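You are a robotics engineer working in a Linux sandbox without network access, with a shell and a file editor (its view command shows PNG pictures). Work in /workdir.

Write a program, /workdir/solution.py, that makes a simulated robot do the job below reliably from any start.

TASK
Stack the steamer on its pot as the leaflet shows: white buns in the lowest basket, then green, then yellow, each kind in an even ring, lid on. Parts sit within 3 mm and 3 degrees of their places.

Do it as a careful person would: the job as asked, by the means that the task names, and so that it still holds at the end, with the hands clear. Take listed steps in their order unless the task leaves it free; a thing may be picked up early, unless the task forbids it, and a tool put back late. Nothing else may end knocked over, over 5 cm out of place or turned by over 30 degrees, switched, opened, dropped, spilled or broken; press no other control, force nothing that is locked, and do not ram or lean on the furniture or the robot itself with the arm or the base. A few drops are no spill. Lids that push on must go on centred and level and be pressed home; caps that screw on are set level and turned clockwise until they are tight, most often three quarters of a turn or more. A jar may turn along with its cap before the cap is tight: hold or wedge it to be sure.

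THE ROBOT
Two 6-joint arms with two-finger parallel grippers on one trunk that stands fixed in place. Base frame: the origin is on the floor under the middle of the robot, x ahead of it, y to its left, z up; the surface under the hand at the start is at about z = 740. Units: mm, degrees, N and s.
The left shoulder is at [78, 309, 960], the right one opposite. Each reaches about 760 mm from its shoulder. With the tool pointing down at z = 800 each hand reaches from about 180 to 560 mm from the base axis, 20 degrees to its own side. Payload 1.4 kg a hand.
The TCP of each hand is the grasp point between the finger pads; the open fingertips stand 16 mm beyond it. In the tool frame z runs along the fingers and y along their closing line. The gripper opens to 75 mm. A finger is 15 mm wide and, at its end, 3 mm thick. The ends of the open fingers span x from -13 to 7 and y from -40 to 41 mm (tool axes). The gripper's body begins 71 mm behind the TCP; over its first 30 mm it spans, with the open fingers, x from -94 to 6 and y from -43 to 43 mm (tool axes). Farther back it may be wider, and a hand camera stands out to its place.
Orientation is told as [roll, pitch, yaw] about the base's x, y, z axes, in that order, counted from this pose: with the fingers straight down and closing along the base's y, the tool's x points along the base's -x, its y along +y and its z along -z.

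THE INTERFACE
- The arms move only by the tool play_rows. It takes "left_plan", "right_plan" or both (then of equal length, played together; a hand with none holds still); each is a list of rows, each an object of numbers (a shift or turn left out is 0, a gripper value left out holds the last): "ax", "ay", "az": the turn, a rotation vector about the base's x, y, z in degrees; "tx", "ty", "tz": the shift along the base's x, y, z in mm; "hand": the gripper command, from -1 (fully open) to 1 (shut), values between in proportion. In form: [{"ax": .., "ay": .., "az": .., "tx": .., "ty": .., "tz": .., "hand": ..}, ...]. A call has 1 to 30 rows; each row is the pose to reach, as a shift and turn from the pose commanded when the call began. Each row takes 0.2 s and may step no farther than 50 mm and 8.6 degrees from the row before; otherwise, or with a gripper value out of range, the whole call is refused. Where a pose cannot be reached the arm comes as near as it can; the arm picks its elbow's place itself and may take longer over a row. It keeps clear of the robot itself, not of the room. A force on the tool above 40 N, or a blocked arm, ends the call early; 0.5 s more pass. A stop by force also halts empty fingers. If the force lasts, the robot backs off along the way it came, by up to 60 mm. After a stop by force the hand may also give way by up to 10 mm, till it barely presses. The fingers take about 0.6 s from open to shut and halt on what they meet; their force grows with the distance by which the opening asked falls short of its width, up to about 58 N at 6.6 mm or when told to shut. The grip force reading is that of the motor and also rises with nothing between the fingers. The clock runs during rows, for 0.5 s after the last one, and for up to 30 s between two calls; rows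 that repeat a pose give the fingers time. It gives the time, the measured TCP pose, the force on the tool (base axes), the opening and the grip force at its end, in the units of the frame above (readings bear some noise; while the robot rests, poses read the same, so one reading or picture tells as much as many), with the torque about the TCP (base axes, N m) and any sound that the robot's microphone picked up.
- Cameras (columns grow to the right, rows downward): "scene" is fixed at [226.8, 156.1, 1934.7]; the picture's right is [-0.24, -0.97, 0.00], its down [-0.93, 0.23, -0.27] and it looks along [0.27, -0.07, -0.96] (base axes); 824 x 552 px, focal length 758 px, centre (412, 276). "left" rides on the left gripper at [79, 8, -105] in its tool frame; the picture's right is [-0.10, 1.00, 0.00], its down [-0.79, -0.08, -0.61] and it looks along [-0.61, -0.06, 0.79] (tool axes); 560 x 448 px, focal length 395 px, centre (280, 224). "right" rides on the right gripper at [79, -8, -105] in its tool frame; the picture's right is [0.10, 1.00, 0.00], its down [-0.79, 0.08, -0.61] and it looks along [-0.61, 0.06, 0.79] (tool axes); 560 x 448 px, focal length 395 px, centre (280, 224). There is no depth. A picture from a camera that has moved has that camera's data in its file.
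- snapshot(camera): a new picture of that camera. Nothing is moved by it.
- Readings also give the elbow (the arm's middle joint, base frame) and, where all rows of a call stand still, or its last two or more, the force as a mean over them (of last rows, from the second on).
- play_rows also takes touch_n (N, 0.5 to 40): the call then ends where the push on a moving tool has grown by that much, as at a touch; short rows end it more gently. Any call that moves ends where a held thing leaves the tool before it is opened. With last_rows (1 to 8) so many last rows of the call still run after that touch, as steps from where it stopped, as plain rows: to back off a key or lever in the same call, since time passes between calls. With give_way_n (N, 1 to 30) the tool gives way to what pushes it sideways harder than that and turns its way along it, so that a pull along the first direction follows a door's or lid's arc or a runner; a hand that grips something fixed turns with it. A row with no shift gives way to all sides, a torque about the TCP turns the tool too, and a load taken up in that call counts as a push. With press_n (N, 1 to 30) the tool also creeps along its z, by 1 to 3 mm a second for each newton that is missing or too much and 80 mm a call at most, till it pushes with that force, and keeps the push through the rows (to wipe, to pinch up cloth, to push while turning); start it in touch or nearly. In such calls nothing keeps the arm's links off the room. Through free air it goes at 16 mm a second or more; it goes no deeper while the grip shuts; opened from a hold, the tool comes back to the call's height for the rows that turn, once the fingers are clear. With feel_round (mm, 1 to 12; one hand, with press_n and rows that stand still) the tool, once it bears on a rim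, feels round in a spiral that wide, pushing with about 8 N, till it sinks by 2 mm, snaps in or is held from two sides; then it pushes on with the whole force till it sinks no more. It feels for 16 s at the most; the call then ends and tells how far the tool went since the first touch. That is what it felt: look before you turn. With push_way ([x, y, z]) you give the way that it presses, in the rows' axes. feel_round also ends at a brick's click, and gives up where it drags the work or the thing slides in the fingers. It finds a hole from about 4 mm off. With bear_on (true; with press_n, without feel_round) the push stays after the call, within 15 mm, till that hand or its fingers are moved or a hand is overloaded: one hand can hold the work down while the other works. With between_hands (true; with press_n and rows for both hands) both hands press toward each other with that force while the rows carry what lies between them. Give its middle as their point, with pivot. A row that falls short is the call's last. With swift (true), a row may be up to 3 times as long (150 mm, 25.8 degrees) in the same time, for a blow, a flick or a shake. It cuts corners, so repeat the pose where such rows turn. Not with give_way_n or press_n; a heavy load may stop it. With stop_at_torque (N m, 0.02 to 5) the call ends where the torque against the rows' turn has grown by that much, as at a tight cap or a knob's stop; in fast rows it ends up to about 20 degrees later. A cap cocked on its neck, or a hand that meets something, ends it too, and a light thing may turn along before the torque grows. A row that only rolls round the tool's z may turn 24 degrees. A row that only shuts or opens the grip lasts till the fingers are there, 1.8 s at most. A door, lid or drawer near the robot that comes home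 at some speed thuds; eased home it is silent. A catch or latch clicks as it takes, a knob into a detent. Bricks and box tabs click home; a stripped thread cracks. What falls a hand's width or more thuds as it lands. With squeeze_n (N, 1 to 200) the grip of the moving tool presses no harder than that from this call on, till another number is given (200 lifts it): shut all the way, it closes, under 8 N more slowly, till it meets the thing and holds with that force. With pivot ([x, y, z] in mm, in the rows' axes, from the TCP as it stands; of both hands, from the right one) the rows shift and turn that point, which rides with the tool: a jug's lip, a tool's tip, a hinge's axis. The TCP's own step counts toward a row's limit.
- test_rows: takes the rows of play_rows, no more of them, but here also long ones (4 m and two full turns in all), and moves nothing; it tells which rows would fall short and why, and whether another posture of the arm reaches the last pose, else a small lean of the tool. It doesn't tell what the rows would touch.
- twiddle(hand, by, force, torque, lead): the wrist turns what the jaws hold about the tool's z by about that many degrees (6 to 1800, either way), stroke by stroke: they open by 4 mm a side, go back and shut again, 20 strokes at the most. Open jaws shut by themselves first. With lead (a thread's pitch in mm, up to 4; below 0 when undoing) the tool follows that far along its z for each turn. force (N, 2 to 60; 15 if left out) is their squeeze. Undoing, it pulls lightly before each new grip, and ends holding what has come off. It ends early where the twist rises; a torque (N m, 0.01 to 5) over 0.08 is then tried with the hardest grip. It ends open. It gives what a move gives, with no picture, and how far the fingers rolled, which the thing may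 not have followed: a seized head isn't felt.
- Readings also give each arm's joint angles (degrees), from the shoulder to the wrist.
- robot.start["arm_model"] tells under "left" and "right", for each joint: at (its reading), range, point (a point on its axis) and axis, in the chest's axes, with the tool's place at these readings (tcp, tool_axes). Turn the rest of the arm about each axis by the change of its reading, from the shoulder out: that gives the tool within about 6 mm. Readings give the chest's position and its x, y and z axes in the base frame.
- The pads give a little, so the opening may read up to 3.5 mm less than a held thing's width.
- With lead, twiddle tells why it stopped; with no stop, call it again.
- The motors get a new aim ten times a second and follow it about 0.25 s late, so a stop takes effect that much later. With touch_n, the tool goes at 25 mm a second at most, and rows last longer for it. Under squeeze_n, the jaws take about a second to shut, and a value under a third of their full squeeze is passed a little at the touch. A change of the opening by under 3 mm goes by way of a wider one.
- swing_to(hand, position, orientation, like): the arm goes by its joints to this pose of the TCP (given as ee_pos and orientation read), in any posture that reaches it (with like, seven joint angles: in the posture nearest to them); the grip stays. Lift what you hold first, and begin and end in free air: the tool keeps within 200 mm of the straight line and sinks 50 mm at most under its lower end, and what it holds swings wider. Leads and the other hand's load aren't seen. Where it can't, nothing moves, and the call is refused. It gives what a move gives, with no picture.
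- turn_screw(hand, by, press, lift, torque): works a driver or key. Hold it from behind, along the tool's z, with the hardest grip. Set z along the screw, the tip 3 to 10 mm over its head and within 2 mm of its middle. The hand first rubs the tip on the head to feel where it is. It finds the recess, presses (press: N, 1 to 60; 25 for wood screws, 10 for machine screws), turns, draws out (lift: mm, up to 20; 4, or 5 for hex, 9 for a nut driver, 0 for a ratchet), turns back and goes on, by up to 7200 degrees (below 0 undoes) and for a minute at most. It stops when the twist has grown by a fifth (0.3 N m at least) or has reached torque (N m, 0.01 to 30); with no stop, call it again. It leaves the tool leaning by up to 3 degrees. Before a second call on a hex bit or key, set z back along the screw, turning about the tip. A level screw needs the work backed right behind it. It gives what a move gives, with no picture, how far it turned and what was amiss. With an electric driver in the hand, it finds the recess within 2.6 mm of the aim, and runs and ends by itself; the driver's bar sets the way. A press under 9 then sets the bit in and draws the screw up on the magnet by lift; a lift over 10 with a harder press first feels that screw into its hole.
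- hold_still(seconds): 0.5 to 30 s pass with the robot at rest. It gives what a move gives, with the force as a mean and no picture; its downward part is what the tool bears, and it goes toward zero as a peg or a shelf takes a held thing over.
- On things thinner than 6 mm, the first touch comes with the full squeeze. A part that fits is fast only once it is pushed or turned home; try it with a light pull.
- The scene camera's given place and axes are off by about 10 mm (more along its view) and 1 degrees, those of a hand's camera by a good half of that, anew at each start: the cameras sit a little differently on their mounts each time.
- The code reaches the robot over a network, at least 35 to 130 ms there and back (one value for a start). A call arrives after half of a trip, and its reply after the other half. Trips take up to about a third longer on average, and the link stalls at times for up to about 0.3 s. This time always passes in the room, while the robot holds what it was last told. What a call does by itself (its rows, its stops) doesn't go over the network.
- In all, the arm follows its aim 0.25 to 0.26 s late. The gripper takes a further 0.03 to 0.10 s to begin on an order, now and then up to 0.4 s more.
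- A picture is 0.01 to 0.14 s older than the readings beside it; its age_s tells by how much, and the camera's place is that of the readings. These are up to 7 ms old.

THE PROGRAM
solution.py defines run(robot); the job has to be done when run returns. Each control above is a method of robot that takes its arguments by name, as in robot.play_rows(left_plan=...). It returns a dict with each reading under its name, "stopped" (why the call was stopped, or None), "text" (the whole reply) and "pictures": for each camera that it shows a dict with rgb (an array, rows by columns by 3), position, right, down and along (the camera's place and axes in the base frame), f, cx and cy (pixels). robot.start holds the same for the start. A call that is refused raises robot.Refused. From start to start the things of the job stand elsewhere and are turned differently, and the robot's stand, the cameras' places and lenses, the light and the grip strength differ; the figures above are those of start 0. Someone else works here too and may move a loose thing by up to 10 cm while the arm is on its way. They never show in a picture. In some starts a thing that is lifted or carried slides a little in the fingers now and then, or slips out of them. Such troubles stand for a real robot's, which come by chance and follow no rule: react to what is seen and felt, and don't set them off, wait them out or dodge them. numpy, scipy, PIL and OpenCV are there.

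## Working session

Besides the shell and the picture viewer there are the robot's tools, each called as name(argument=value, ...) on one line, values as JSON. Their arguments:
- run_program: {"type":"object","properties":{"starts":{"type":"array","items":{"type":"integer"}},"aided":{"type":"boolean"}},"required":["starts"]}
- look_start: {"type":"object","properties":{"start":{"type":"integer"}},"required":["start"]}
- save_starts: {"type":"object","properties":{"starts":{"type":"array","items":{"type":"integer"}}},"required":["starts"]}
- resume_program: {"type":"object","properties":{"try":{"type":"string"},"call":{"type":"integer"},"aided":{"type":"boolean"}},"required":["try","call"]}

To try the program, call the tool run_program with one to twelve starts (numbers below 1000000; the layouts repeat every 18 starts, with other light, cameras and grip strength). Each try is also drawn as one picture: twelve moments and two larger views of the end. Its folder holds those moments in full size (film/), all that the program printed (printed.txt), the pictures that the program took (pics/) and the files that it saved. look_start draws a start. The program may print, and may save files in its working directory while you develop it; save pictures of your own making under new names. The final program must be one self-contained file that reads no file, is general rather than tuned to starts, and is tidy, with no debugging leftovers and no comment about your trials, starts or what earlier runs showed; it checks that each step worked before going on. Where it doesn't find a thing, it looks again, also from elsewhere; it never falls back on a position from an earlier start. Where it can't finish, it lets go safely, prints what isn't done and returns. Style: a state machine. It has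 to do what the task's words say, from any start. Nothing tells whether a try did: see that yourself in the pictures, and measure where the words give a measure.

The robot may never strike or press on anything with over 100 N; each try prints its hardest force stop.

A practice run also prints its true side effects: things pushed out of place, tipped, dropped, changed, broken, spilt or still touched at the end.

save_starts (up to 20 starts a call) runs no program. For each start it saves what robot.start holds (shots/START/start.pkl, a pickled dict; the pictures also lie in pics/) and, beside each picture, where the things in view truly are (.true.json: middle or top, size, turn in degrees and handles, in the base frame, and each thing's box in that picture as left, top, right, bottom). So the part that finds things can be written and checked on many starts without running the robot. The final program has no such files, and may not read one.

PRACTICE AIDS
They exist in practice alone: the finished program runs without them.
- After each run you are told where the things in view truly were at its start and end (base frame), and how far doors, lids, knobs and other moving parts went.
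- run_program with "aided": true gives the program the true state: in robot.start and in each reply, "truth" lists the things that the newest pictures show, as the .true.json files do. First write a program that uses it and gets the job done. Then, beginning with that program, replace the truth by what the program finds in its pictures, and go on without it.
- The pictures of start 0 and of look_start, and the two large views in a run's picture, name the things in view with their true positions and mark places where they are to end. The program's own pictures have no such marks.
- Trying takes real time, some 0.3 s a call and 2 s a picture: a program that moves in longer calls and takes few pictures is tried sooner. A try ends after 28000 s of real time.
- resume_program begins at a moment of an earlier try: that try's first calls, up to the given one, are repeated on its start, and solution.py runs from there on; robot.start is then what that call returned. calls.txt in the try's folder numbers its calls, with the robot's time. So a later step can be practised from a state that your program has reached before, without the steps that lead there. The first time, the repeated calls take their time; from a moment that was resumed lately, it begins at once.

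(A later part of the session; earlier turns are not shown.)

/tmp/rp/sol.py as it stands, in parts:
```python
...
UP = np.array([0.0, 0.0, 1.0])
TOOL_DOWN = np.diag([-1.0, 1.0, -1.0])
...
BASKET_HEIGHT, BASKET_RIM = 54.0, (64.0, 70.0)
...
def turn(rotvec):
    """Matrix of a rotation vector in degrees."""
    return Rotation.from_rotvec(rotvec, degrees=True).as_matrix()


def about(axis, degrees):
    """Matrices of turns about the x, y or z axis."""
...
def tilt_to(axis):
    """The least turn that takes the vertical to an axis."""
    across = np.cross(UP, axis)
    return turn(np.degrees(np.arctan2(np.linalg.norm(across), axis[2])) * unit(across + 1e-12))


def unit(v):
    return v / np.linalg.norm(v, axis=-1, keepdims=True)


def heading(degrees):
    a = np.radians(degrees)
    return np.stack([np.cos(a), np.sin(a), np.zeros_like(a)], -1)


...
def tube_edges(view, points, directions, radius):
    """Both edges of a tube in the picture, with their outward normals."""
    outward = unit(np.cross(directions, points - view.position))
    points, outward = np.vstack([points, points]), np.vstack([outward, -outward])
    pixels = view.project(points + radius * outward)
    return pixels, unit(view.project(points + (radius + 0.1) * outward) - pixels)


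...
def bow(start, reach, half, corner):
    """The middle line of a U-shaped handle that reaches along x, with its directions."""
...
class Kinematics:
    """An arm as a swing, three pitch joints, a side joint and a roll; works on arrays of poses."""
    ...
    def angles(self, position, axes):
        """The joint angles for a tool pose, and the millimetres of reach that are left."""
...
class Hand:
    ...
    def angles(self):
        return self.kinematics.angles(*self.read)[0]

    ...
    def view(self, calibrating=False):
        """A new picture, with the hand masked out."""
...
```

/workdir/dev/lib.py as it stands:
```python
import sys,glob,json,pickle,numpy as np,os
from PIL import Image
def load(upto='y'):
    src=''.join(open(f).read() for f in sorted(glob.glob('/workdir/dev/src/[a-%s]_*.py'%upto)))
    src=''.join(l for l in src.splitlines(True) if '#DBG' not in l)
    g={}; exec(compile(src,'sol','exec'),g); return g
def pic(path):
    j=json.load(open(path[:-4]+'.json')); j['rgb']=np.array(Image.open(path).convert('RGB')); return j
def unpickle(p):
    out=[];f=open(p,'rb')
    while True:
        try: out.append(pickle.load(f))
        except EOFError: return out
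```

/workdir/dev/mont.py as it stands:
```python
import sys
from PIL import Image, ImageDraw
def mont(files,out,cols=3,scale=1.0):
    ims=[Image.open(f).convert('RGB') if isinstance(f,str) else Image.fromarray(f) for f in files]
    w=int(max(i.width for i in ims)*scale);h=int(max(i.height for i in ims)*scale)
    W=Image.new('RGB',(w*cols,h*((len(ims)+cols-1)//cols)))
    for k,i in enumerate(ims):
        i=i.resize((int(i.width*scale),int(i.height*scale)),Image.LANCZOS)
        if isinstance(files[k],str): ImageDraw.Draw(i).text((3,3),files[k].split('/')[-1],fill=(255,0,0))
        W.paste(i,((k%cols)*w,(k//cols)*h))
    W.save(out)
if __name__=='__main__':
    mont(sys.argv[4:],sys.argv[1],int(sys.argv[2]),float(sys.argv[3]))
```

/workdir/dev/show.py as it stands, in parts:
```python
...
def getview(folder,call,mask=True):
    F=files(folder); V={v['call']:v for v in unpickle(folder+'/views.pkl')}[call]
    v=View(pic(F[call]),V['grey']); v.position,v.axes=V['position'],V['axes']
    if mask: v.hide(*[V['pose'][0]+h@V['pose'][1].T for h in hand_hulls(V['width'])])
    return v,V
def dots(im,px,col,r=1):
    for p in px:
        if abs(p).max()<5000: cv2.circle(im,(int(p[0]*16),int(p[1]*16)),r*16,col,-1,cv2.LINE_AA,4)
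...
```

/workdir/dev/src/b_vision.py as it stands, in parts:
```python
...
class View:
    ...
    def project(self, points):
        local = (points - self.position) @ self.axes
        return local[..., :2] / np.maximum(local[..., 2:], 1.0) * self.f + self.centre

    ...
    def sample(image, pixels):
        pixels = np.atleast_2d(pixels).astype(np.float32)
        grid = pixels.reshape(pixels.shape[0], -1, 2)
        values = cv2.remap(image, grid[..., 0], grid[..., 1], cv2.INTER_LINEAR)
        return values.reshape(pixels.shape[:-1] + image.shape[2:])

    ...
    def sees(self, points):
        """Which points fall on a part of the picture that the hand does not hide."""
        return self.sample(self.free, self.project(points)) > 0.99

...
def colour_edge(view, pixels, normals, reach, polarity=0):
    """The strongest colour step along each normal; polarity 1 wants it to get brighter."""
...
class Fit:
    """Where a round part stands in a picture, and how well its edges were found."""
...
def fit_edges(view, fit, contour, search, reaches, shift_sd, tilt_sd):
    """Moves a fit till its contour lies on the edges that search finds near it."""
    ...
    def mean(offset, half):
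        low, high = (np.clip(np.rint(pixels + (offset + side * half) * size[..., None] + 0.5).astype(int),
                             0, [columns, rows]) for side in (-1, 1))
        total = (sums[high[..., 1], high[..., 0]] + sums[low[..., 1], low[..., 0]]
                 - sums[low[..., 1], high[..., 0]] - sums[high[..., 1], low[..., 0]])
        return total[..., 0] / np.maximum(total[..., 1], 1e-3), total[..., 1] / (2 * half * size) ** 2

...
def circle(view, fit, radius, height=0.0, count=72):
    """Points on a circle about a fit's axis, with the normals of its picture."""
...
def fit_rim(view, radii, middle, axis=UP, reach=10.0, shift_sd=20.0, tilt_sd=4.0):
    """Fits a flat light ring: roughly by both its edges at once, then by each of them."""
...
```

```bash
cd /workdir; sed -n '/^\[218 313 46/,$p' runs/008_start11/debug.txt | grep -v "truth ('b', \[523" | grep -v "  slide" | cut -c1-260 | head -60; python3 dev/show.py runs/008_start11 4 0.7 30 32 34 36 38 40 42 179 193 206 218 269
```

```text
[218 313 46] CHOSEN left white [598.4 -17.2 753.6] tool (-6 40 0) goal [483.9 220.1 831.2] None
[218 313 46] STATE take
[221 322 46]  look left [593. -17. 805.] (-6 40 -0) jump [-0.2 -1.   0.1] [-0.1 -0.  -0.1] w
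[229 329 47]   before grip [591.5 -16.2 759.4] (-6 40 0) w 50.7 0.0 F [-3.7, 0.9, 0.8] lag [-0.6 -1.3  0.1]
[230 331 47]   gripped [590.9 -15.5 758.3] (-6 40 0) w 32.7 8.7 F [-0.9, 1.0, -0.3] lag [-0.  -2.   1.2] ('held', [598.4, -16.3, 753.7])
[231 333 47] STATE set_down
[231 333 47]   set-down yaw 57.0 clear 5.5 tool (51 40 0)
[233 336 47]   hold white [-2.8  0.   8.4] fit [-3.9 -0.1  9.1] tilt [-0.  0.  0.] 0.57 0.61 32.7
[233 336 47]  look left [479. 213. 889.] (51 39 -0) jump [-0.3 -1.2 -0.4] [-0.3  0.1 -0.1] b
[233 336 47]    truth ('b', [462.0, 190.0, 862.0, -90.0], [8.6, -5.9, -0.3], -1.7)
[241 344 47]   before release [478.5 212.7 837.1] (51 40 0) w 32.7 9.1 F [2.4, -1.6, 1.1] lag [-0.2  1.3  0.9] [-0.  -0.9  0.2] ('held', [483.9, 219.2, 832.6])
[242 345 47]   released [478.7 213.9 837. ] (51 40 0) w 40.4 0.1 F [0.6, 0.1, -0.1] lag [-0.4  0.1  1. ] ('held', [484.1, 220.4, 832.5])
[244 347 47] STATE check
[247 351 49]  look left [457. 201. 936.] (70 -7 -12) jump [ 0.2 -0.6  0.1] [-0.  -0.1 -0.1] bbwww
[247 351 49]    truth ('b', [462.0, 190.0, 862.0, -90.0], [8.8, -6.2, -0.2], -1.8) ('b', [523.0, 385.0, 798.0, -40.0], [14.3, -7.7, -0.5], -1.5) ('w', [431.0, 212.0, 832.0, 119.0], [9.1, -5.9, 0.3]) ('w', [431.0, 169.0, 832.0, -52.0], [8.3, -5.9, 0.4]) ('w', [
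[247 351 49] CHECK white True [-0.6  0.2  1.8] [[-0.9, -1.2, 1.0], [-0.3, 0.8, 1.1], [-0.6, 0.2, 1.8]]
[247 351 49] STATE choose
[247 351 50] CHOSEN left white [489.2 -44.6 757.4] tool (-36 40 0) goal [481.9 147.2 831.3] None
[247 351 50] STATE take
[250 360 50]  look left [487. -40. 808.] (-36 40 -0) jump [0.8 0.4 0.3] [-0.  -0.1  0.1] wgg
[254 364 50]   before grip [484.2 -41.3 763.1] (-36 40 -0) w 50.9 0.1 F [-7.1, 5.4, 1.9] lag [-0.8 -0.7 -1.5]
[255 366 50]   gripped [483.9 -42.3 763.5] (-36 40 -0) w 31.9 13.1 F [0.4, -0.2, 1.2] lag [-0.5  0.3 -1.9] ('held', [488.5, -45.7, 757.4])
[256 368 50] STATE set_down
[256 368 50]   set-down yaw 336.0 clear 5.3 tool (-60 40 -0)
[258 371 50]   hold white [-0.4  0.   8.3] fit [-0.2  0.2  8.2] tilt [0. 0. 0.] 0.55 0.61 31.9
[258 371 51]  look left [479. 152. 894.] (-60 40 0) jump [-0.5 -0.5 -0.1] [-0.   0.  -0.1] bgg
[258 371 51]    truth ('b', [462.0, 190.0, 862.0, -90.0], [8.8, -6.2, -0.3], -1.8)
[261 374 51]   before release [479.4 152.  838.2] (-60 40 -0) w 31.9 13.0 F [0.1, -0.2, 0.5] lag [-0.3 -0.7 -2.3] [ 0.4  0.1 -0.4] ('held', [482.3, 147.3, 832.0])
[262 375 51]   released [479.4 151.6 838.4] (-60 40 0) w 40.3 0.0 F [0.8, -0.2, 0.5] lag [-0.3 -0.3 -2.5] ('held', [482.3, 146.9, 832.2])
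[264 378 51] STATE check
[267 382 52]  look left [452. 185. 940.] (-90 -1 12) jump [-0.3  0.5  0.1] [-0.   0.   0.1] bwyyggwwww
[267 382 52]    truth ('b', [462.0, 190.0, 862.0, -90.0], [8.7, -6.2, -0.3], -1.8) ('w', [431.0, 169.0, 832.0, -52.0], [8.2, -5.8, 0.3]) ('w', [474.0, 227.0, 832.0, 37.0], [9.6, -6.9, 0.7]) ('w', [475.0, 154.0, 832.0, -27.0], [7.6, -7.0, 0.8]) ('w', [431.0, 21
[267 382 52] CHECK white True [ 0.8 -0.1  1.6] [[-0.3, 0.8, 1.1], [-0.4, 0.3, 1.5], [0.8, -0.1, 1.6], [-0.9, -1.1, 1.1]]
[267 382 52] STATE choose
[267 382 52] CHOSEN left white [ 91.4 -49.6 752.9] tool (-18 45 -0) goal [509.3 182.7 831.2] None
[267 382 52] STATE take
[269 389 52] CUT left None t: 388.9
left_ee_pos: [130.9, -39.5, 942.8]
left_orientation: [14.5, -39.7, -31.8]
left_wrist_force: [-1.9, -7.3, 1.5]
left_moment: [0.01, -0.08, 0.05]
left_gripper_width: 51.1
left_gripper_force: 0.2
left_joint angles: [91.7, 13.5, 0.0, 101.3, 57.9, 131.4, 62.4]
left_elbow: [60.5, 216.5, 1216.5]
le 147.51624855102293
[269 389 52] TROUBLE the arm was stopped on its way
[269 389 52] STATE recoverTraceback (most recent call last):
  File "/workdir/dev/show.py", line 34, in <module>
    mont([draw(sys.argv[1],int(c),'raw' not in sys.argv) for c in a],'/tmp/m.png',int(sys.argv[2]),float(sys.argv[3]))
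          ~~~~^^^^^^^^^^^^^^^^^^^^^^^^^^^^^^^^^^^^^^^^^^
  File "/workdir/dev/show.py", line 20, in draw
    v,V=getview(folder,call); im=v.rgb.astype(np.uint8).copy()
        ~~~~~~~^^^^^^^^^^^^^
  File "/workdir/dev/show.py", line 12, in getview
    F=files(folder); V={v['call']:v for v in unpickle(folder+'/views.pkl')}[call]
                       ~~~~~~~~~~~~~~~~~~~~~~~~~~~~~~~~~~~~~~~~~~~~~~~~~~~~^^^^^^
KeyError: 269
```

```bash
cd /workdir; python3 dev/show.py runs/008_start11 3 0.9 30 32 34 36 38 40 42 206 267 raw
```

```text
(no output)
```

View /tmp/m.png

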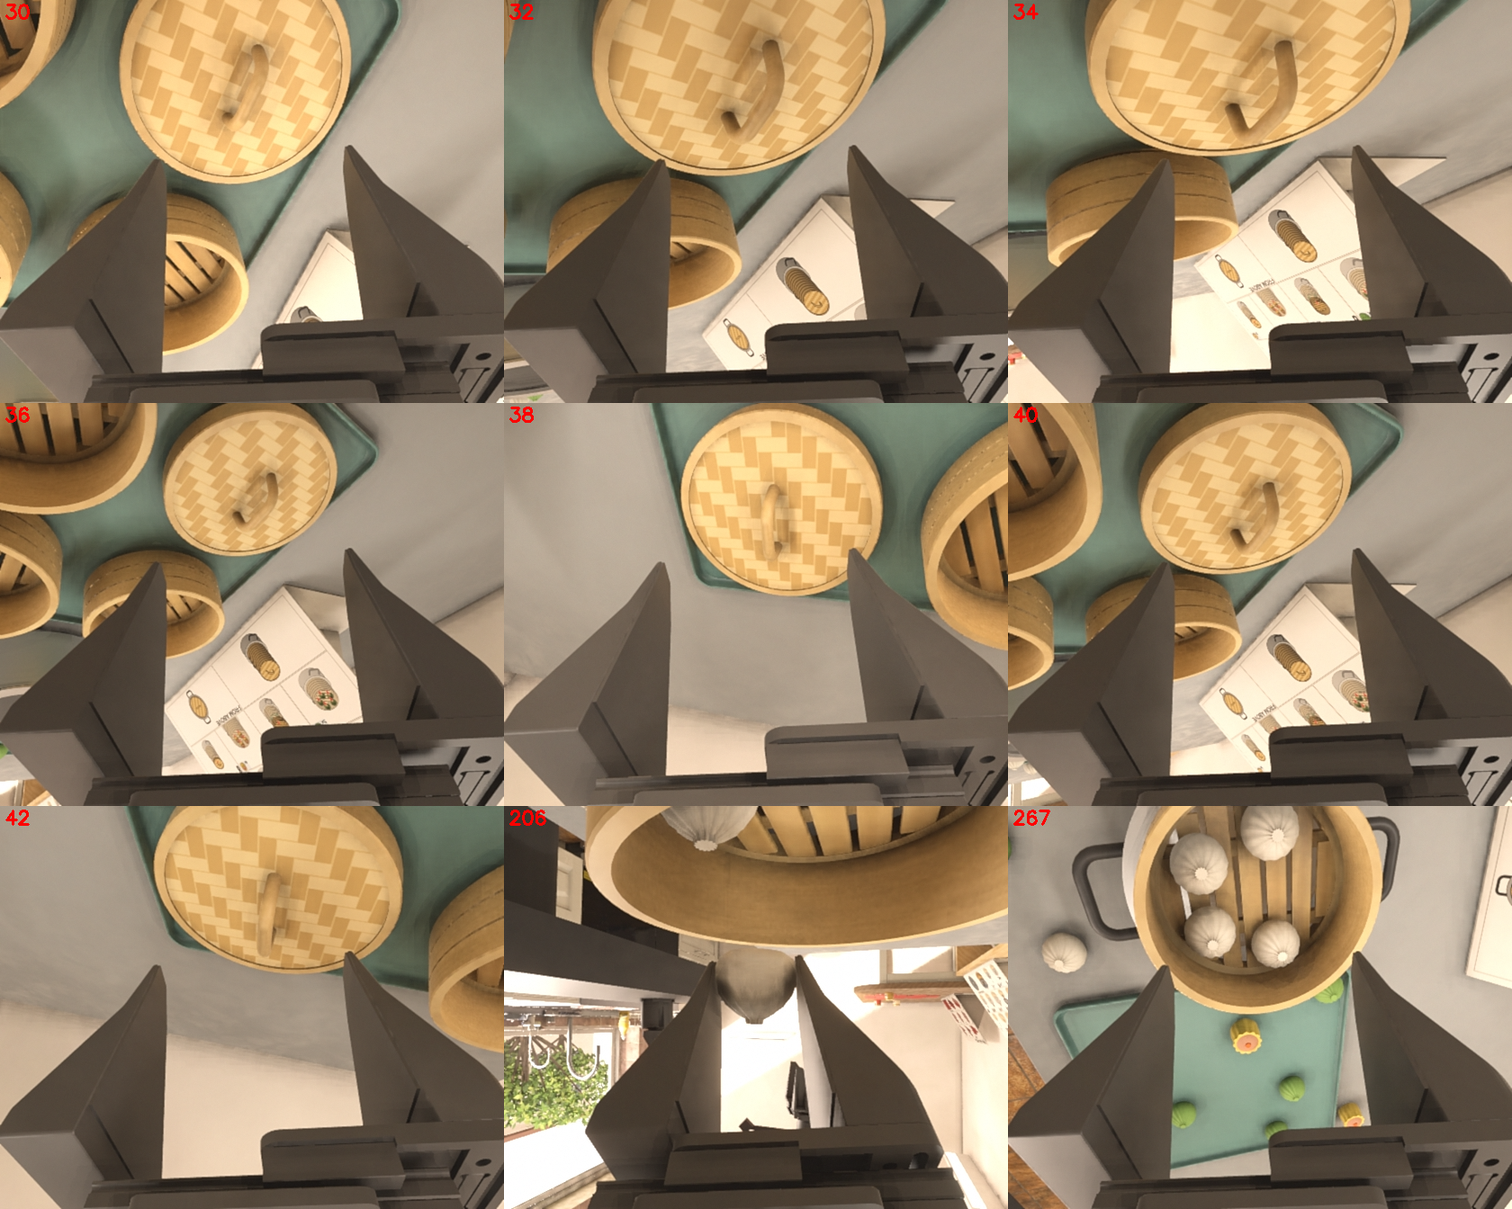

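```bash
cd /workdir; cat > /tmp/a.py <<'E'
import sys; sys.path.insert(0,'/workdir/dev')
from show import *
ims=[]
for c in (30,32,34,36,38,40,42):
    v,V=getview('runs/008_start11',c)
    B=[t[1] for t in V['things'] if t[0]=='basket']
    k=np.argmin([sum(np.linalg.norm(a-b) for b in B) for a in B]);m=sum(B)-2*B[k];m[2]=766
    st=np.arange(-85,85,0.4)
    P=np.stack(np.broadcast_arrays(m[0]-st[:,None],m[1]-st[None],766.),-1)
    im=v.sample(v.rgb,v.project(P)).astype(np.uint8).copy()
    for r in (64,70): cv2.circle(im,(212,212),int(r/0.4),(0,0,255),1)
    ims.append(im); print(c,m.round(1),v.position.round())
mont(ims,'/tmp/m.png',4,0.9)
E
python3 /tmp/a.py
```

```text
30 [537.9 545.3 766. ] [472. 595. 979.]
32 [538.2 545.3 766. ] [457. 634. 910.]
34 [538.2 545.2 766. ] [446. 652. 871.]
36 [538.2 545.2 766. ] [377. 666. 989.]
38 [538.3 545.2 766. ] [480. 419. 981.]
40 [538.3 545.2 766. ] [411. 680. 928.]
42 [538.3 545.2 766. ] [516. 383. 908.]
```

View /tmp/m.png

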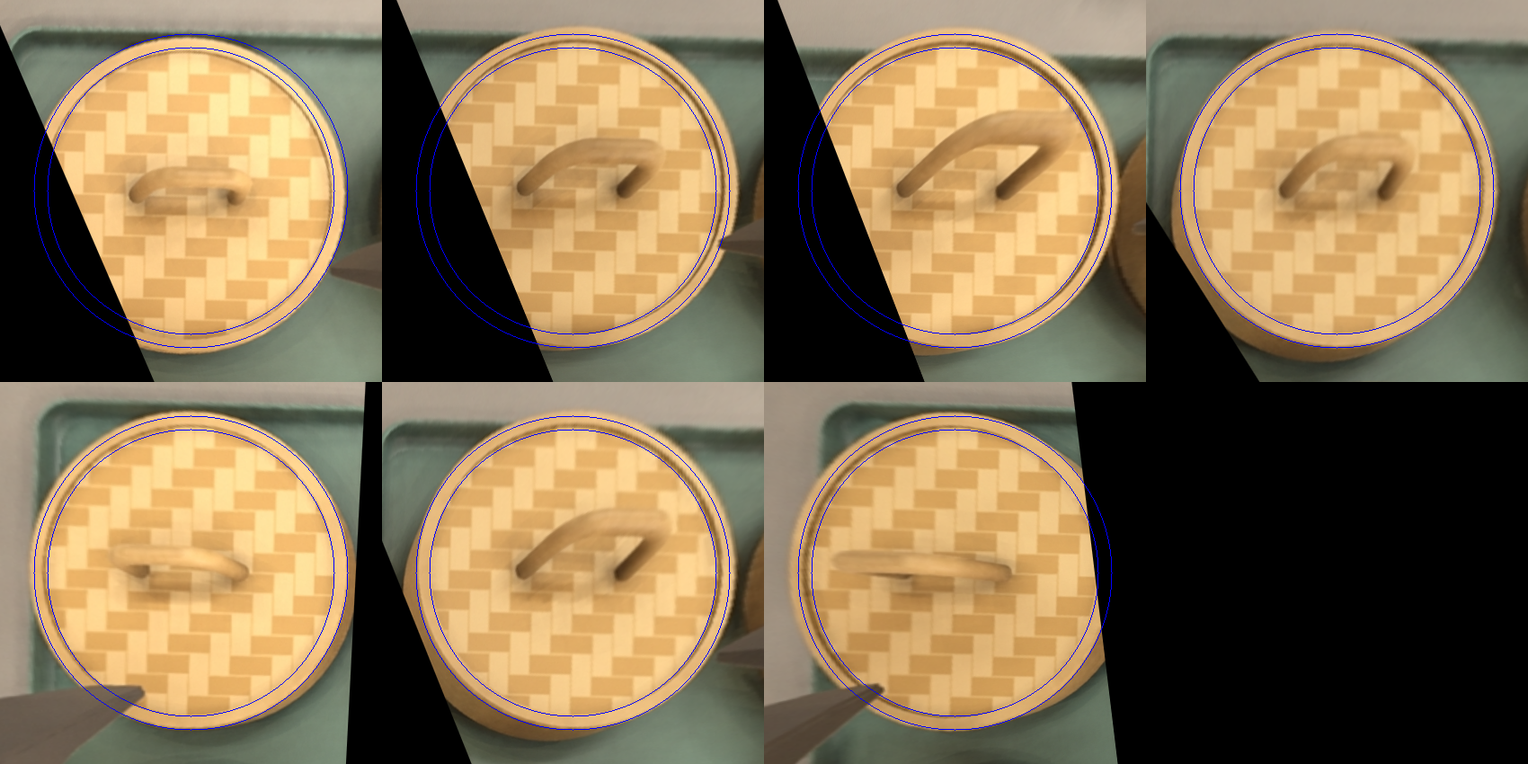

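```bash
cd /workdir; cat > dev/joints.py <<'E'
import sys; sys.path.insert(0,'/workdir/dev')
from lib import *
globals().update(load())
def series(folder,name='left'):
    C=unpickle(folder+'/calls.pkl'); st=C[0][2]
    K=Kinematics(st['arm_model'][name],np.array(st['chest position']))
    def read(o): return np.array(o[name+'_ee_pos']),Rotation.from_euler('xyz',o[name+'_orientation'],degrees=True).as_matrix()@TOOL_DOWN
    cmd=read(st); out=[]
    for i,(n,k,o) in enumerate(C):
        if n=='play_rows' and name+'_plan' in k:
            r=k[name+'_plan'][-1]
            cmd=cmd[0]+[r.get(a,0) for a in ('tx','ty','tz')],turn([r.get(a,0) for a in ('ax','ay','az')])@cmd[1]
            out.append((i,len(k[name+'_plan']),'hand' in r,K.angles(*cmd)[0],K.angles(*read(o))[0],o['t']))
    return K,out
if __name__=='__main__':
    K,S=series(sys.argv[1]); np.set_printoptions(precision=2,suppress=True,linewidth=200,floatmode='fixed',sign=' ')
    for a,b in zip(S,S[1:]):
        if int(sys.argv[2])<=b[0]<=int(sys.argv[3]): print(b[0],b[1],'G' if b[2] else ' ','dcmd',b[3]-a[3],'dact',b[4]-a[4],'lag',b[3]-b[4],round(b[5]-a[5],1))
E
python3 dev/joints.py runs/008_start11 168 214
```

```text
168 2   dcmd [-0.04  1.42  2.54 -4.29 -0.33  0.14] dact [-0.02  0.99  3.70 -5.24 -0.15  0.45] lag [ 0.02  1.40 -2.52  1.28 -0.26 -0.05] 1.7
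169 1   dcmd [ 0.07  0.68  0.94 -1.30 -0.13 -0.17] dact [ 0.05  1.17 -0.23 -0.60 -0.29 -0.25] lag [ 0.04  0.90 -1.35  0.57 -0.10  0.04] 1.0
170 1   dcmd [ 0.01 -0.24  2.48 -2.27  0.16  0.07] dact [ 0.04  0.50  1.31 -1.95 -0.05  0.06] lag [ 0.01  0.16 -0.18  0.26  0.10  0.05] 0.8
171 1   dcmd [-0.03 -0.67  1.02 -0.24  0.21  0.02] dact [-0.25 -0.11  0.24  0.01  0.04 -0.07] lag [ 0.24 -0.40  0.60  0.01  0.27  0.14] 0.8
172 1   dcmd [ 0.23 -0.52  0.71 -0.21  0.16  0.09] dact [ 0.35 -0.37  0.96 -0.47  0.31  0.21] lag [ 0.11 -0.55  0.35  0.27  0.12  0.01] 0.8
173 1   dcmd [-0.12 -0.17 -0.21  0.24 -0.15 -0.12] dact [-0.05 -0.16 -0.29  0.67  0.02  0.02] lag [ 0.04 -0.55  0.44 -0.16 -0.04 -0.13] 0.8
174 1   dcmd [-0.07 -0.01  0.10 -0.44 -0.16 -0.15] dact [-0.15 -0.25  0.45 -0.72 -0.03 -0.30] lag [ 0.12 -0.32  0.08  0.12 -0.18  0.01] 0.9
175 1   dcmd [ 0.08  0.23 -0.34  0.28 -0.13  0.15] dact [ 0.13 -0.35  0.73 -0.22 -0.39  0.05] lag [ 0.07  0.26 -0.99  0.62  0.08  0.11] 0.7
176 1 G dcmd [ 0.00  0.00  0.00  0.00  0.00  0.00] dact [ 0.01 -0.18  0.12 -0.03  0.04  0.01] lag [ 0.07  0.44 -1.11  0.66  0.04  0.10] 2.0
177 3   dcmd [  0.04   2.54 -14.26  11.71   0.01   0.04] dact [  0.11   2.87 -15.36  12.40   0.06   0.12] lag [-0.00  0.11  0.00 -0.03 -0.01  0.03] 1.2
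178 25   dcmd [ 36.45 -40.35  57.14  -4.53  -5.80 -95.90] dact [ 36.31 -40.16  56.91  -4.45  -5.67 -95.66] lag [ 0.14 -0.08  0.23 -0.11 -0.14 -0.21] 5.9
180 2   dcmd [ 0.14  0.71  5.16 -5.65 -0.23 -0.27] dact [ 0.12  0.64  4.71 -5.24 -0.02 -0.09] lag [ 0.16 -0.02  0.68 -0.52 -0.35 -0.39] 1.6
181 2   dcmd [ 0.06  1.24  2.85 -3.98 -0.17 -0.15] dact [-0.16  0.98  3.24 -4.38 -0.41 -0.54] lag [ 0.38  0.24  0.29 -0.12 -0.11  0.00] 1.0
182 1   dcmd [ 0.21  0.79  0.57 -1.10  0.24  0.39] dact [ 0.33  1.21  0.13 -0.70  0.18  0.30] lag [ 0.26 -0.17  0.73 -0.53 -0.05  0.09] 0.8
183 1   dcmd [-0.11 -0.43  0.46 -0.41  0.06  0.09] dact [-0.04 -0.13  0.35 -0.55 -0.09 -0.13] lag [ 0.19 -0.47  0.83 -0.39  0.11  0.31] 0.8
184 1   dcmd [-0.07 -0.30  0.11  0.14  0.15  0.22] dact [ 0.02 -0.08  0.17  0.12  0.03  0.11] lag [ 0.11 -0.69  0.77 -0.37  0.23  0.43] 0.8
185 1   dcmd [-0.09 -0.22 -0.06  0.02  0.13  0.11] dact [-0.07 -0.41  0.50 -0.23  0.09  0.43] lag [ 0.09 -0.50  0.21 -0.13  0.27  0.10] 0.8
186 1   dcmd [-0.02  0.19 -0.56  0.24  0.03 -0.32] dact [ 0.08 -0.07 -0.40  0.12  0.14 -0.22] lag [-0.01 -0.24  0.05 -0.01  0.16 -0.01] 0.8
187 1   dcmd [-0.10  0.26 -0.16  0.12 -0.11 -0.11] dact [-0.19  0.00  0.01  0.05 -0.13  0.01] lag [ 0.09  0.01 -0.12  0.06  0.18 -0.13] 0.8
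188 1 G dcmd [ 0.00  0.00  0.00  0.00  0.00  0.00] dact [-0.00  0.04 -0.11  0.09  0.10 -0.01] lag [ 0.09 -0.03 -0.01 -0.03  0.09 -0.12] 0.9
189 2   dcmd [ 0.01 -0.87 -1.31  2.15 -0.10  0.02] dact [ 0.06 -0.15 -1.29  2.07  0.00  0.04] lag [ 0.04 -0.75 -0.02  0.05 -0.01 -0.14] 1.0
190 4   dcmd [-0.02 -2.64 -6.39  8.38 -0.10  0.01] dact [-0.11 -2.62 -6.90  8.80 -0.06 -0.18] lag [ 0.12 -0.76  0.49 -0.37 -0.06  0.04] 1.4
191 1 G dcmd [ 0.00  0.00  0.00  0.00  0.00  0.00] dact [ 0.08 -0.03  0.00 -0.17  0.05  0.09] lag [ 0.04 -0.73  0.49 -0.20 -0.11 -0.04] 1.0
192 7   dcmd [-5.67 -1.26 -6.58  1.42 -3.15  8.81] dact [-5.40 -1.33 -6.90  1.77 -2.97  8.46] lag [-0.23 -0.66  0.81 -0.54 -0.28  0.31] 2.1
194 1 G dcmd [ 0.00  0.00  0.00  0.00  0.00  0.00] dact [-0.18 -0.30  0.47 -0.05 -0.18  0.04] lag [-0.05 -0.36  0.34 -0.50 -0.11  0.27] 3.4
195 20   dcmd [-29.16  40.17 -32.73 -55.48  13.25 -29.31] dact [-29.00  40.25 -34.36 -54.63  13.07 -28.98] lag [-0.21 -0.44  1.97 -1.35  0.07 -0.05] 4.6
197 2   dcmd [-0.17  1.58  2.50 -3.77  0.06 -0.15] dact [-0.23  0.42  4.79 -5.42 -0.09 -0.13] lag [-0.16  0.72 -0.32  0.30  0.21 -0.08] 2.0
198 1   dcmd [ 0.03  2.34 -1.95  0.12  0.13 -0.00] dact [ 0.04  2.88 -2.25  0.26  0.45  0.03] lag [-0.16  0.17 -0.01  0.16 -0.11 -0.11] 1.2
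199 1   dcmd [-0.01  0.36  0.30 -1.04 -0.33 -0.04] dact [-0.10  0.44 -0.13 -0.41 -0.26 -0.12] lag [-0.08  0.09  0.42 -0.48 -0.18 -0.03] 0.8
200 1   dcmd [ 0.08 -0.08  0.43 -0.63 -0.07  0.08] dact [ 0.06 -0.27  1.43 -2.03 -0.14  0.22] lag [-0.05  0.28 -0.58  0.92 -0.11 -0.16] 0.8
201 1   dcmd [ 0.03  0.22 -1.04  1.42  0.08 -0.14] dact [ 0.02  0.60 -1.79  2.09 -0.02 -0.10] lag [-0.04 -0.11  0.18  0.26 -0.01 -0.19] 1.0
202 1   dcmd [ 0.01 -0.42  0.81 -0.69  0.09 -0.03] dact [-0.01 -0.01 -0.10  0.11 -0.00 -0.00] lag [-0.03 -0.51  1.08 -0.54  0.09 -0.22] 0.8
203 1 G dcmd [ 0.00  0.00  0.00  0.00  0.00  0.00] dact [ 0.06 -0.28  1.02 -0.67  0.06 -0.29] lag [-0.08 -0.23  0.06  0.12  0.03  0.07] 2.0
204 3   dcmd [ 0.04 -4.20 -0.63  4.83  0.03  0.03] dact [ 0.18 -3.94  0.46  4.49 -0.01  0.05] lag [-0.22 -0.49 -1.03  0.47  0.07  0.04] 1.2
205 21   dcmd [ 49.23 -35.91  43.10  62.48  46.11 112.39] dact [ 49.00 -36.46  41.47  63.23  45.82 112.32] lag [ 0.01  0.05  0.59 -0.28  0.36  0.11] 5.1
207 2   dcmd [-0.19  1.78  3.51 -5.01  0.59 -0.09] dact [ 0.07  1.66  3.84 -5.26  0.60  0.03] lag [-0.25  0.17  0.27 -0.03  0.35 -0.01] 1.9
208 2   dcmd [-0.24  1.68  1.44 -2.98 -0.08 -0.03] dact [-0.31  1.56  1.70 -3.34  0.03 -0.19] lag [-0.19  0.29  0.01  0.33  0.23  0.15] 1.0
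209 1   dcmd [ 0.06  0.81  0.45 -1.05 -0.12  0.15] dact [-0.02  1.02  0.47 -0.90 -0.03  0.44] lag [-0.11  0.08 -0.02  0.18  0.14 -0.14] 0.7
210 1   dcmd [ 0.08 -0.21 -0.01 -0.15 -0.08 -0.28] dact [ 0.03  0.01 -0.10  0.16 -0.01  0.00] lag [-0.06 -0.14  0.07 -0.13  0.07 -0.42] 0.8
211 1   dcmd [ 0.05 -0.22  0.09 -0.31 -0.08 -0.28] dact [ 0.11  0.01 -0.03 -0.04  0.07 -0.42] lag [-0.11 -0.37  0.19 -0.40 -0.08 -0.28] 0.8
212 1   dcmd [-0.05 -0.23  0.11 -0.27 -0.14  0.14] dact [-0.07 -0.41  0.52 -0.89 -0.07 -0.31] lag [-0.10 -0.19 -0.22  0.22 -0.15  0.17] 0.8
213 1 G dcmd [ 0.00  0.00  0.00  0.00  0.00  0.00] dact [-0.00  0.03 -0.01  0.40  0.16  0.01] lag [-0.09 -0.22 -0.21 -0.18 -0.31  0.16] 1.0
214 2   dcmd [ 0.01 -1.08 -1.04  1.71 -0.16  0.00] dact [-0.05 -0.54 -1.29  1.58 -0.11  0.28] lag [-0.04 -0.76  0.05 -0.05 -0.35 -0.12] 1.0
```

```bash
cd /workdir; cat > /tmp/a.py <<'E'
import sys; sys.path.insert(0,'/workdir/dev')
from show import *
def fit_held(view,middle,axis,drop,shift_sd,tilt_sd,reaches):
    count=120
    def contour(fit):
        rings=[circle(view,fit,r,h,count) for r,h in ((64,0),(70,0),(70,-drop))]
        return [np.concatenate(p) for p in zip(*rings)]
    fit=Fit(middle,axis)
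    P,_=contour(fit); radial=P-middle; radial-=np.outer(radial@axis,axis)
    facing=(unit(radial)*unit(view.position-P)).sum(1)>0.05
    ring=np.repeat(np.arange(3),count)
    shown=((ring<2)|facing)&((P-view.position)@view.axes[:,2]>20)
    pol=np.where(ring==0,1,np.where((ring==1)&facing,-1,0))[shown]
    return fit_edges(view,fit,lambda f:[a[shown] for a in contour(f)],lambda p,n,r:colour_edge(view,p,n,r,pol),reaches,shift_sd,tilt_sd),contour,shown
ims=[]
F='runs/008_start11'
for first,c in ((51,51),(51,53),(71,71),(71,73),(97,97),(97,99),(123,123),(123,125),(146,146),(146,148)):
    v,V=getview(F,c); H=getview(F,first)[1]['hold']; v.position,v.axes=V['mount']
    m=H['middle'].copy(); ax=H['axes'][:,2]
    f,contour,shown=fit_held(v,m,ax,48,(2,0.7,2),2,(14,10,6,4,3,2.5))
    print(c,m.round(1),f.origin.round(1),'axis',np.degrees(ax[:2]).round(1),np.degrees(f.axis[:2]).round(1),round(f.support,2),round(f.seen,2), np.sqrt(np.diag(np.linalg.inv(f.information+np.diag([0,0,0,1,1,1e0])))).round(2)[:3])
    im=v.rgb.astype(np.uint8).copy(); dots(im,v.project(contour(f)[0][shown]),(0,0,255)); ims.append(im)
mont([ims[k] for k in (0,1,3,4,6,8)],'/tmp/m.png',3,0.9)
E
python3 /tmp/a.py
```

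```text
51 [ -9.7 -66.5  -5.2] [ -9.5 -66.7  -6.4] axis [-19.4  -0.2] [-19.4   0.7] 0.8 0.35 [0.31 0.19 0.35]
53 [ -9.7 -66.5  -5.2] [-10.2 -66.4  -5.1] axis [-19.4  -0.2] [-19.1   1.6] 0.77 0.35 [0.33 0.21 0.38]
71 [-10.1 -66.1  -5.9] [-10.5 -66.5  -5.9] axis [-19.6   0.1] [-19.2   1.5] 0.74 0.34 [0.38 0.26 0.41]
73 [-10.1 -66.1  -5.9] [-10.5 -66.5  -6. ] axis [-19.6   0.1] [-19.2   1.6] 0.77 0.34 [0.37 0.24 0.39]
97 [-10.7  66.8  -5.8] [-10.1  66.9  -5.3] axis [-19.3   0.3] [-19.9  -1.6] 0.69 0.34 [0.48 0.24 0.64]
99 [-10.7  66.8  -5.8] [-10.1  66.9  -5.3] axis [-19.3   0.3] [-19.8  -1.6] 0.76 0.34 [0.49 0.25 0.65]
123 [-10.4 -66.5  -6.3] [-10.5 -66.6  -6.4] axis [-19.4   0. ] [-19.4   1.5] 0.75 0.34 [0.35 0.24 0.39]
125 [-10.4 -66.5  -6.3] [-10.5 -66.6  -6.5] axis [-19.4   0. ] [-19.4   1.6] 0.74 0.34 [0.35 0.23 0.39]
146 [-8.3 67.3 -5.7] [-9.5 67.2 -5.6] axis [-20.    0.1] [-20.2  -1.4] 0.74 0.34 [0.52 0.22 0.71]
148 [-8.3 67.3 -5.7] [-9.5 67.2 -5.7] axis [-20.    0.1] [-20.2  -1.3] 0.69 0.34 [0.57 0.22 0.79]
```

View /tmp/m.png

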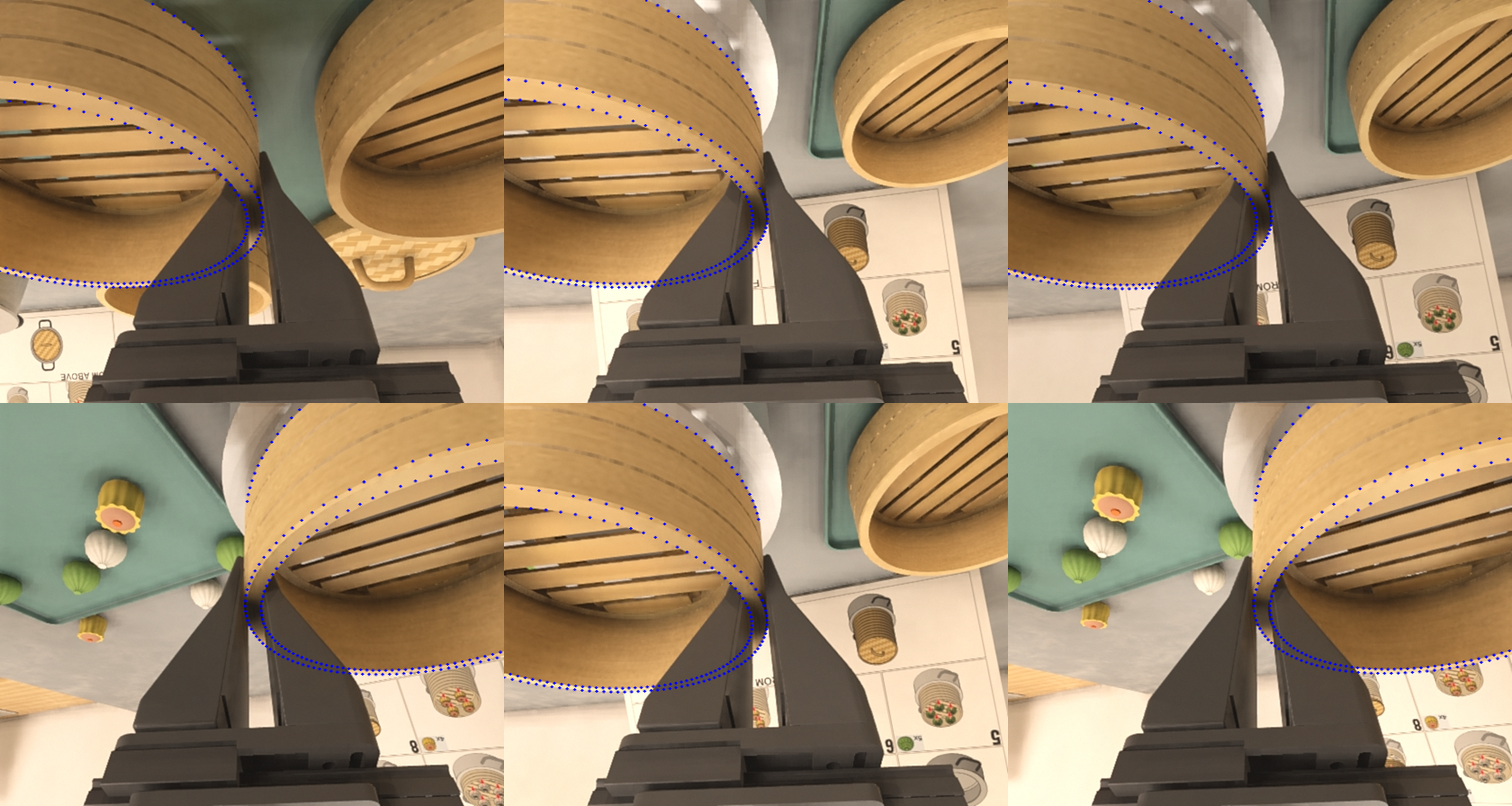

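```bash
cd /workdir; cat >> /tmp/a.py <<'E'
print()
for first,c in ((51,53),(97,99),(123,125),(146,148)):
    v,V=getview(F,c); H=getview(F,first)[1]['hold']; v.position,v.axes=V['mount']
    for drop in (44,46,47,48,49,50):
        f,contour,shown=fit_held(v,H['middle'].copy(),H['axes'][:,2],drop,(2,0.7,2),2,(14,10,6,4,3,2.5))
        print(c,drop,f.origin.round(1),np.degrees(f.axis[:2]).round(1),round(f.support,2))
v,V=getview(F,53)
im=cv2.resize(v.rgb[:260,150:340].astype(np.uint8),None,fx=4,fy=4,interpolation=cv2.INTER_CUBIC)
v,V=getview(F,34)
im2=cv2.resize(v.rgb[130:320,30:270].astype(np.uint8),None,fx=4,fy=4,interpolation=cv2.INTER_CUBIC)
mont([im,im2],'/tmp/m.png',2,0.8)
E
python3 /tmp/a.py | tail -25
```

```text
53 44 [ -7.9 -66.3  -6.2] [-20.    0.6] 0.59
53 46 [ -9.1 -66.7  -4.6] [-19.5   0.7] 0.57
53 47 [ -9.3 -66.5  -5.8] [-18.9   1.2] 0.78
53 48 [-10.2 -66.4  -5.1] [-19.1   1.6] 0.77
53 49 [-10.8 -66.5  -4.3] [-18.8   1.6] 0.77
53 50 [-10.1 -66.4  -5.2] [-19.1   1.7] 0.66
99 44 [-9.3 66.5 -6.5] [-20.2  -1.4] 0.63
99 46 [-9.5 66.6 -6.2] [-20.2  -1.5] 0.73
99 47 [-9.9 66.7 -5.7] [-20.   -1.6] 0.75
99 48 [-10.1  66.9  -5.3] [-19.8  -1.6] 0.76
99 49 [-10.6  67.   -5.2] [-20.1  -1.5] 0.77
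99 50 [-10.6  67.   -5.2] [-20.1  -1.6] 0.73
125 44 [ -9.8 -66.5  -6.2] [-18.8  -0.5] 0.45
125 46 [ -9.5 -66.7  -6.5] [-19.   -0.3] 0.5
125 47 [ -9.9 -66.4  -7.3] [-19.6   1.5] 0.75
125 48 [-10.5 -66.6  -6.5] [-19.4   1.6] 0.74
125 49 [-11.  -66.8  -5.9] [-19.2   1.7] 0.71
125 50 [-10.4 -66.8  -6.5] [-19.4   1.7] 0.64
148 44 [-8.  66.8 -7.7] [-20.8  -1.1] 0.77
148 46 [-9.1 66.9 -6.2] [-20.4  -1.2] 0.78
148 47 [-9.4 67.1 -5.7] [-20.3  -1.2] 0.77
148 48 [-9.5 67.2 -5.7] [-20.2  -1.3] 0.69
148 49 [-9.3 67.2 -5.8] [-20.3  -1.3] 0.72
148 50 [-9.3 67.1 -6. ] [-20.3  -1.3] 0.69
```

View /tmp/m.png

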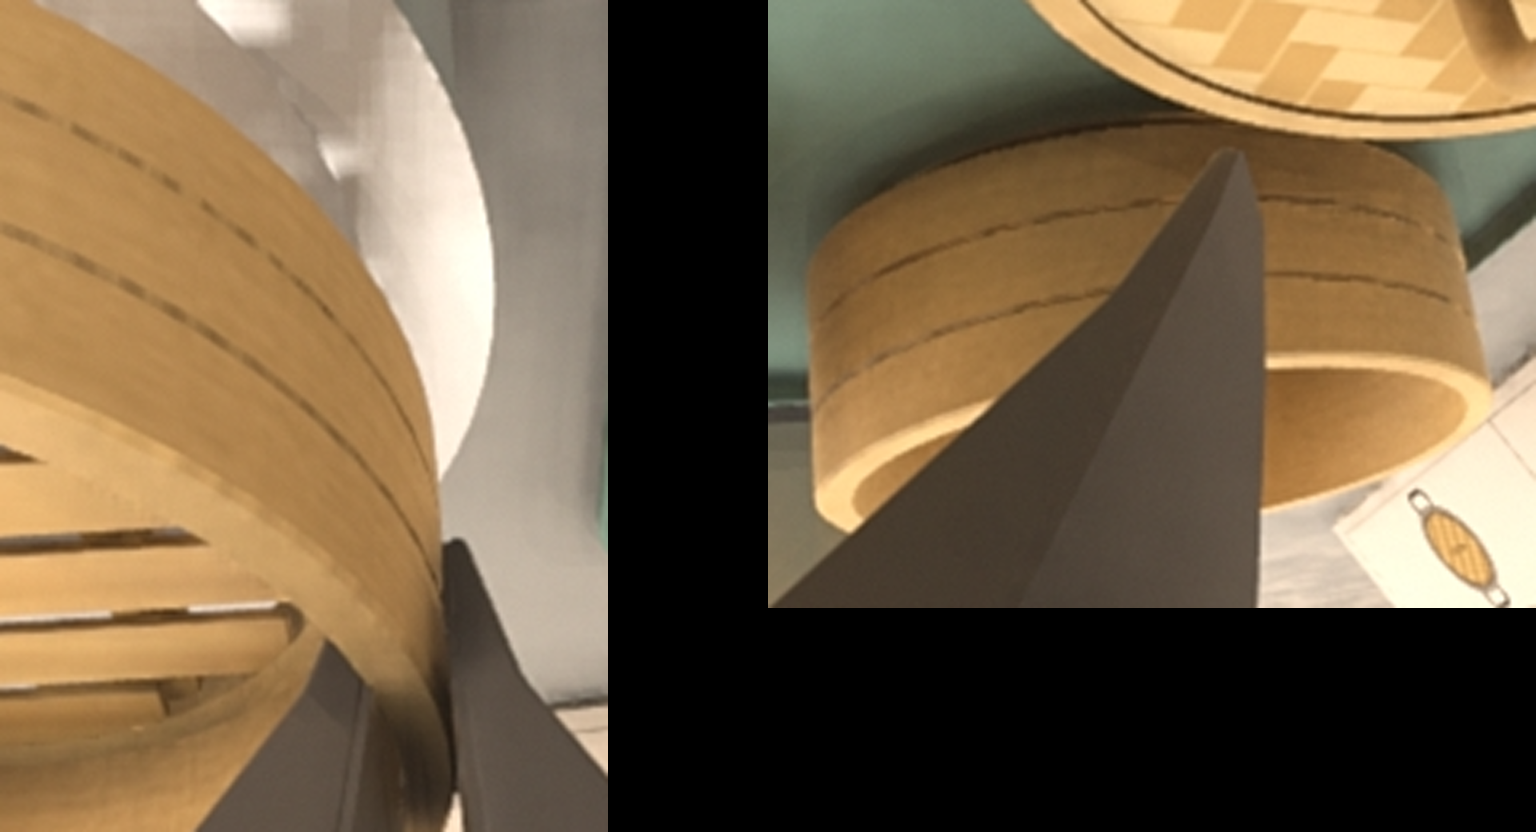

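```bash
cd /workdir; cat > /tmp/a.py <<'E'
import sys; sys.path.insert(0,'/workdir/dev')
from show import *
def stripes(view,fit,depth,hole=0):
    steps=np.arange(-56,56.1,0.8)
    grid=np.stack(np.broadcast_arrays(steps[None],steps[:,None],-depth),-1)
    level=tilt_to(fit.axis); floor=fit.origin+grid@level.T
    shown=view.sees(floor)&(np.hypot(grid[...,0],grid[...,1])<56)
    eye=(view.position-fit.origin)@level
    for h in (0,12,27):
        at=grid+(eye-grid)*h/(eye[2]+depth)
        shown&=np.hypot(at[...,0],at[...,1])>hole
    out=[]
    for ch in (0,2):
        light=view.sample(view.colours,view.project(floor))[...,ch]*shown
        smooth=cv2.GaussianBlur(light,(0,0),12)/(cv2.GaussianBlur(shown.astype(np.float32),(0,0),12)+1e-6)
        d=(light-smooth)[shown]; P=grid[shown]
        def striped(yaw):
            across=P@heading(yaw)+60
            low,part=across.astype(int),across%1
            sums,counts=(np.bincount(low,w*(1-part),122)+np.bincount(low+1,w*part,122) for w in (d,1.0))
            return (sums**2/(counts+3)).sum()/(d**2).sum()
        Y=np.arange(0,180,0.25); S=np.array([striped(y) for y in Y]); y=Y[S.argmax()]
        per=np.arange(15,40,0.1); amp=[abs((d*np.exp(2j*np.pi*(P@heading(y))/p)).mean()) for p in per]
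        out.append((y,S.max().round(2),per[np.argmax(amp)].round(1),round(max(amp)/d.std(),2),d.std().round(3)))
    return shown.sum(),out
ims=[]
for c in (30,32,34,36,38,40,42,45):
    v,V=getview('runs/008_start11',c)
    f=fit_rim(v,BASKET_RIM,np.array([538,545,768.]),UP,14.)
    print(c,f.origin.round(1),np.degrees(f.axis[:2]).round(1),round(f.support,2),round(f.seen,2),*stripes(v,f,2,0),*stripes(v,f,2,26))
E
python3 /tmp/a.py
```

```text
30 [535.9 547.4 768.3] [ 1. -1.] 0.99 0.73 14573 [(np.float64(44.25), np.float64(0.31), np.float64(25.6), np.float64(0.38), np.float32(0.082)), (np.float64(44.0), np.float64(0.53), np.float64(25.7), np.float64(0.5), np.float32(0.047))] 9600 [(np.float64(44.0), np.float64(0.56), np.float64(25.7), np.float64(0.52), np.float32(0.069)), (np.float64(44.0), np.float64(0.61), np.float64(25.8), np.float64(0.55), np.float32(0.047))]
32 [538.3 545.8 769.7] [ 0.3 -0.1] 0.97 0.69 13992 [(np.float64(44.75), np.float64(0.23), np.float64(25.6), np.float64(0.26), np.float32(0.103)), (np.float64(44.0), np.float64(0.48), np.float64(25.8), np.float64(0.47), np.float32(0.051))] 7416 [(np.float64(43.5), np.float64(0.52), np.float64(25.8), np.float64(0.49), np.float32(0.07)), (np.float64(43.5), np.float64(0.57), np.float64(25.9), np.float64(0.53), np.float32(0.049))]
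34 [537.7 546.9 768.5] [0.2 0. ] 0.96 0.71 14096 [(np.float64(46.5), np.float64(0.28), np.float64(25.6), np.float64(0.24), np.float32(0.125)), (np.float64(45.0), np.float64(0.48), np.float64(25.7), np.float64(0.45), np.float32(0.053))] 7485 [(np.float64(43.5), np.float64(0.55), np.float64(25.9), np.float64(0.52), np.float32(0.069)), (np.float64(43.75), np.float64(0.59), np.float64(25.9), np.float64(0.55), np.float32(0.051))]
36 [537.9 545.8 768.1] [ 0. -0.] 0.88 1.0 15369 [(np.float64(45.25), np.float64(0.22), np.float64(25.4), np.float64(0.25), np.float32(0.094)), (np.float64(44.0), np.float64(0.49), np.float64(25.7), np.float64(0.47), np.float32(0.047))] 9200 [(np.float64(43.75), np.float64(0.61), np.float64(25.9), np.float64(0.54), np.float32(0.065)), (np.float64(43.75), np.float64(0.66), np.float64(25.9), np.float64(0.57), np.float32(0.045))]
38 [539.  544.8 768.3] [-0.3 -0.3] 0.89 0.94 15321 [(np.float64(43.75), np.float64(0.37), np.float64(25.6), np.float64(0.42), np.float32(0.081)), (np.float64(43.5), np.float64(0.59), np.float64(25.7), np.float64(0.54), np.float32(0.055))] 9768 [(np.float64(43.5), np.float64(0.61), np.float64(25.8), np.float64(0.55), np.float32(0.069)), (np.float64(43.5), np.float64(0.63), np.float64(25.8), np.float64(0.56), np.float32(0.056))]
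40 [538.4 545.6 768.6] [ 0.3 -0.4] 0.86 0.99 15369 [(np.float64(46.5), np.float64(0.26), np.float64(25.3), np.float64(0.25), np.float32(0.107)), (np.float64(44.25), np.float64(0.52), np.float64(25.7), np.float64(0.48), np.float32(0.051))] 8898 [(np.float64(43.25), np.float64(0.58), np.float64(25.8), np.float64(0.53), np.float32(0.067)), (np.float64(43.5), np.float64(0.64), np.float64(25.8), np.float64(0.56), np.float32(0.049))]
42 [538.7 544.9 768.1] [-0.1 -0.5] 0.89 0.82 15367 [(np.float64(43.75), np.float64(0.41), np.float64(25.7), np.float64(0.45), np.float32(0.081)), (np.float64(43.5), np.float64(0.6), np.float64(25.7), np.float64(0.55), np.float32(0.058))] 8824 [(np.float64(43.75), np.float64(0.6), np.float64(25.7), np.float64(0.54), np.float32(0.073)), (np.float64(43.5), np.float64(0.63), np.float64(25.8), np.float64(0.56), np.float32(0.06))]
45 [545.8 549.6 765.9] [0.2 1.2] 0.68 0.6 11195 [(np.float64(106.5), np.float64(0.34), np.float64(36.8), np.float64(0.24), np.float32(0.115)), (np.float64(41.75), np.float64(0.49), np.float64(26.7), np.float64(0.5), np.float32(0.048))] 6048 [(np.float64(41.75), np.float64(0.58), np.float64(26.8), np.float64(0.55), np.float32(0.063)), (np.float64(41.0), np.float64(0.65), np.float64(26.8), np.float64(0.58), np.float32(0.046))]
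```

```bash
cd /workdir; cat > /tmp/a.py <<'E'
import sys; sys.path.insert(0,'/workdir/dev')
from show import *
ims=[]
for c in (32,34,40,42,38,30):
    v,V=getview('runs/008_start11',c)
    f=fit_rim(v,BASKET_RIM,np.array([538,545,768.3]),UP,14.,(20,20,0.3),0.1)
    P,D=bow(-2,23.6,22,11)
    M=about(2,-1.4)@np.array([[0,0,1],[0,1,0],[1,0,0.]])
    px,n=tube_edges(v,f.origin+P@M.T,D@M.T,3.4)
    ctr=v.project(f.origin+12*UP).astype(int)
    im=cv2.resize(v.rgb.astype(np.uint8),None,fx=3,fy=3,interpolation=cv2.INTER_CUBIC)
    dots(im,(px+.5)*3-.5,(0,0,255),2)
    x,y=max(ctr[0]*3-240,0),max(ctr[1]*3-240,0)
    ims.append(im[y:y+480,x:x+480])
mont(ims,'/tmp/m.png',3,1)
E
python3 /tmp/a.py
```

```text
(no output)
```

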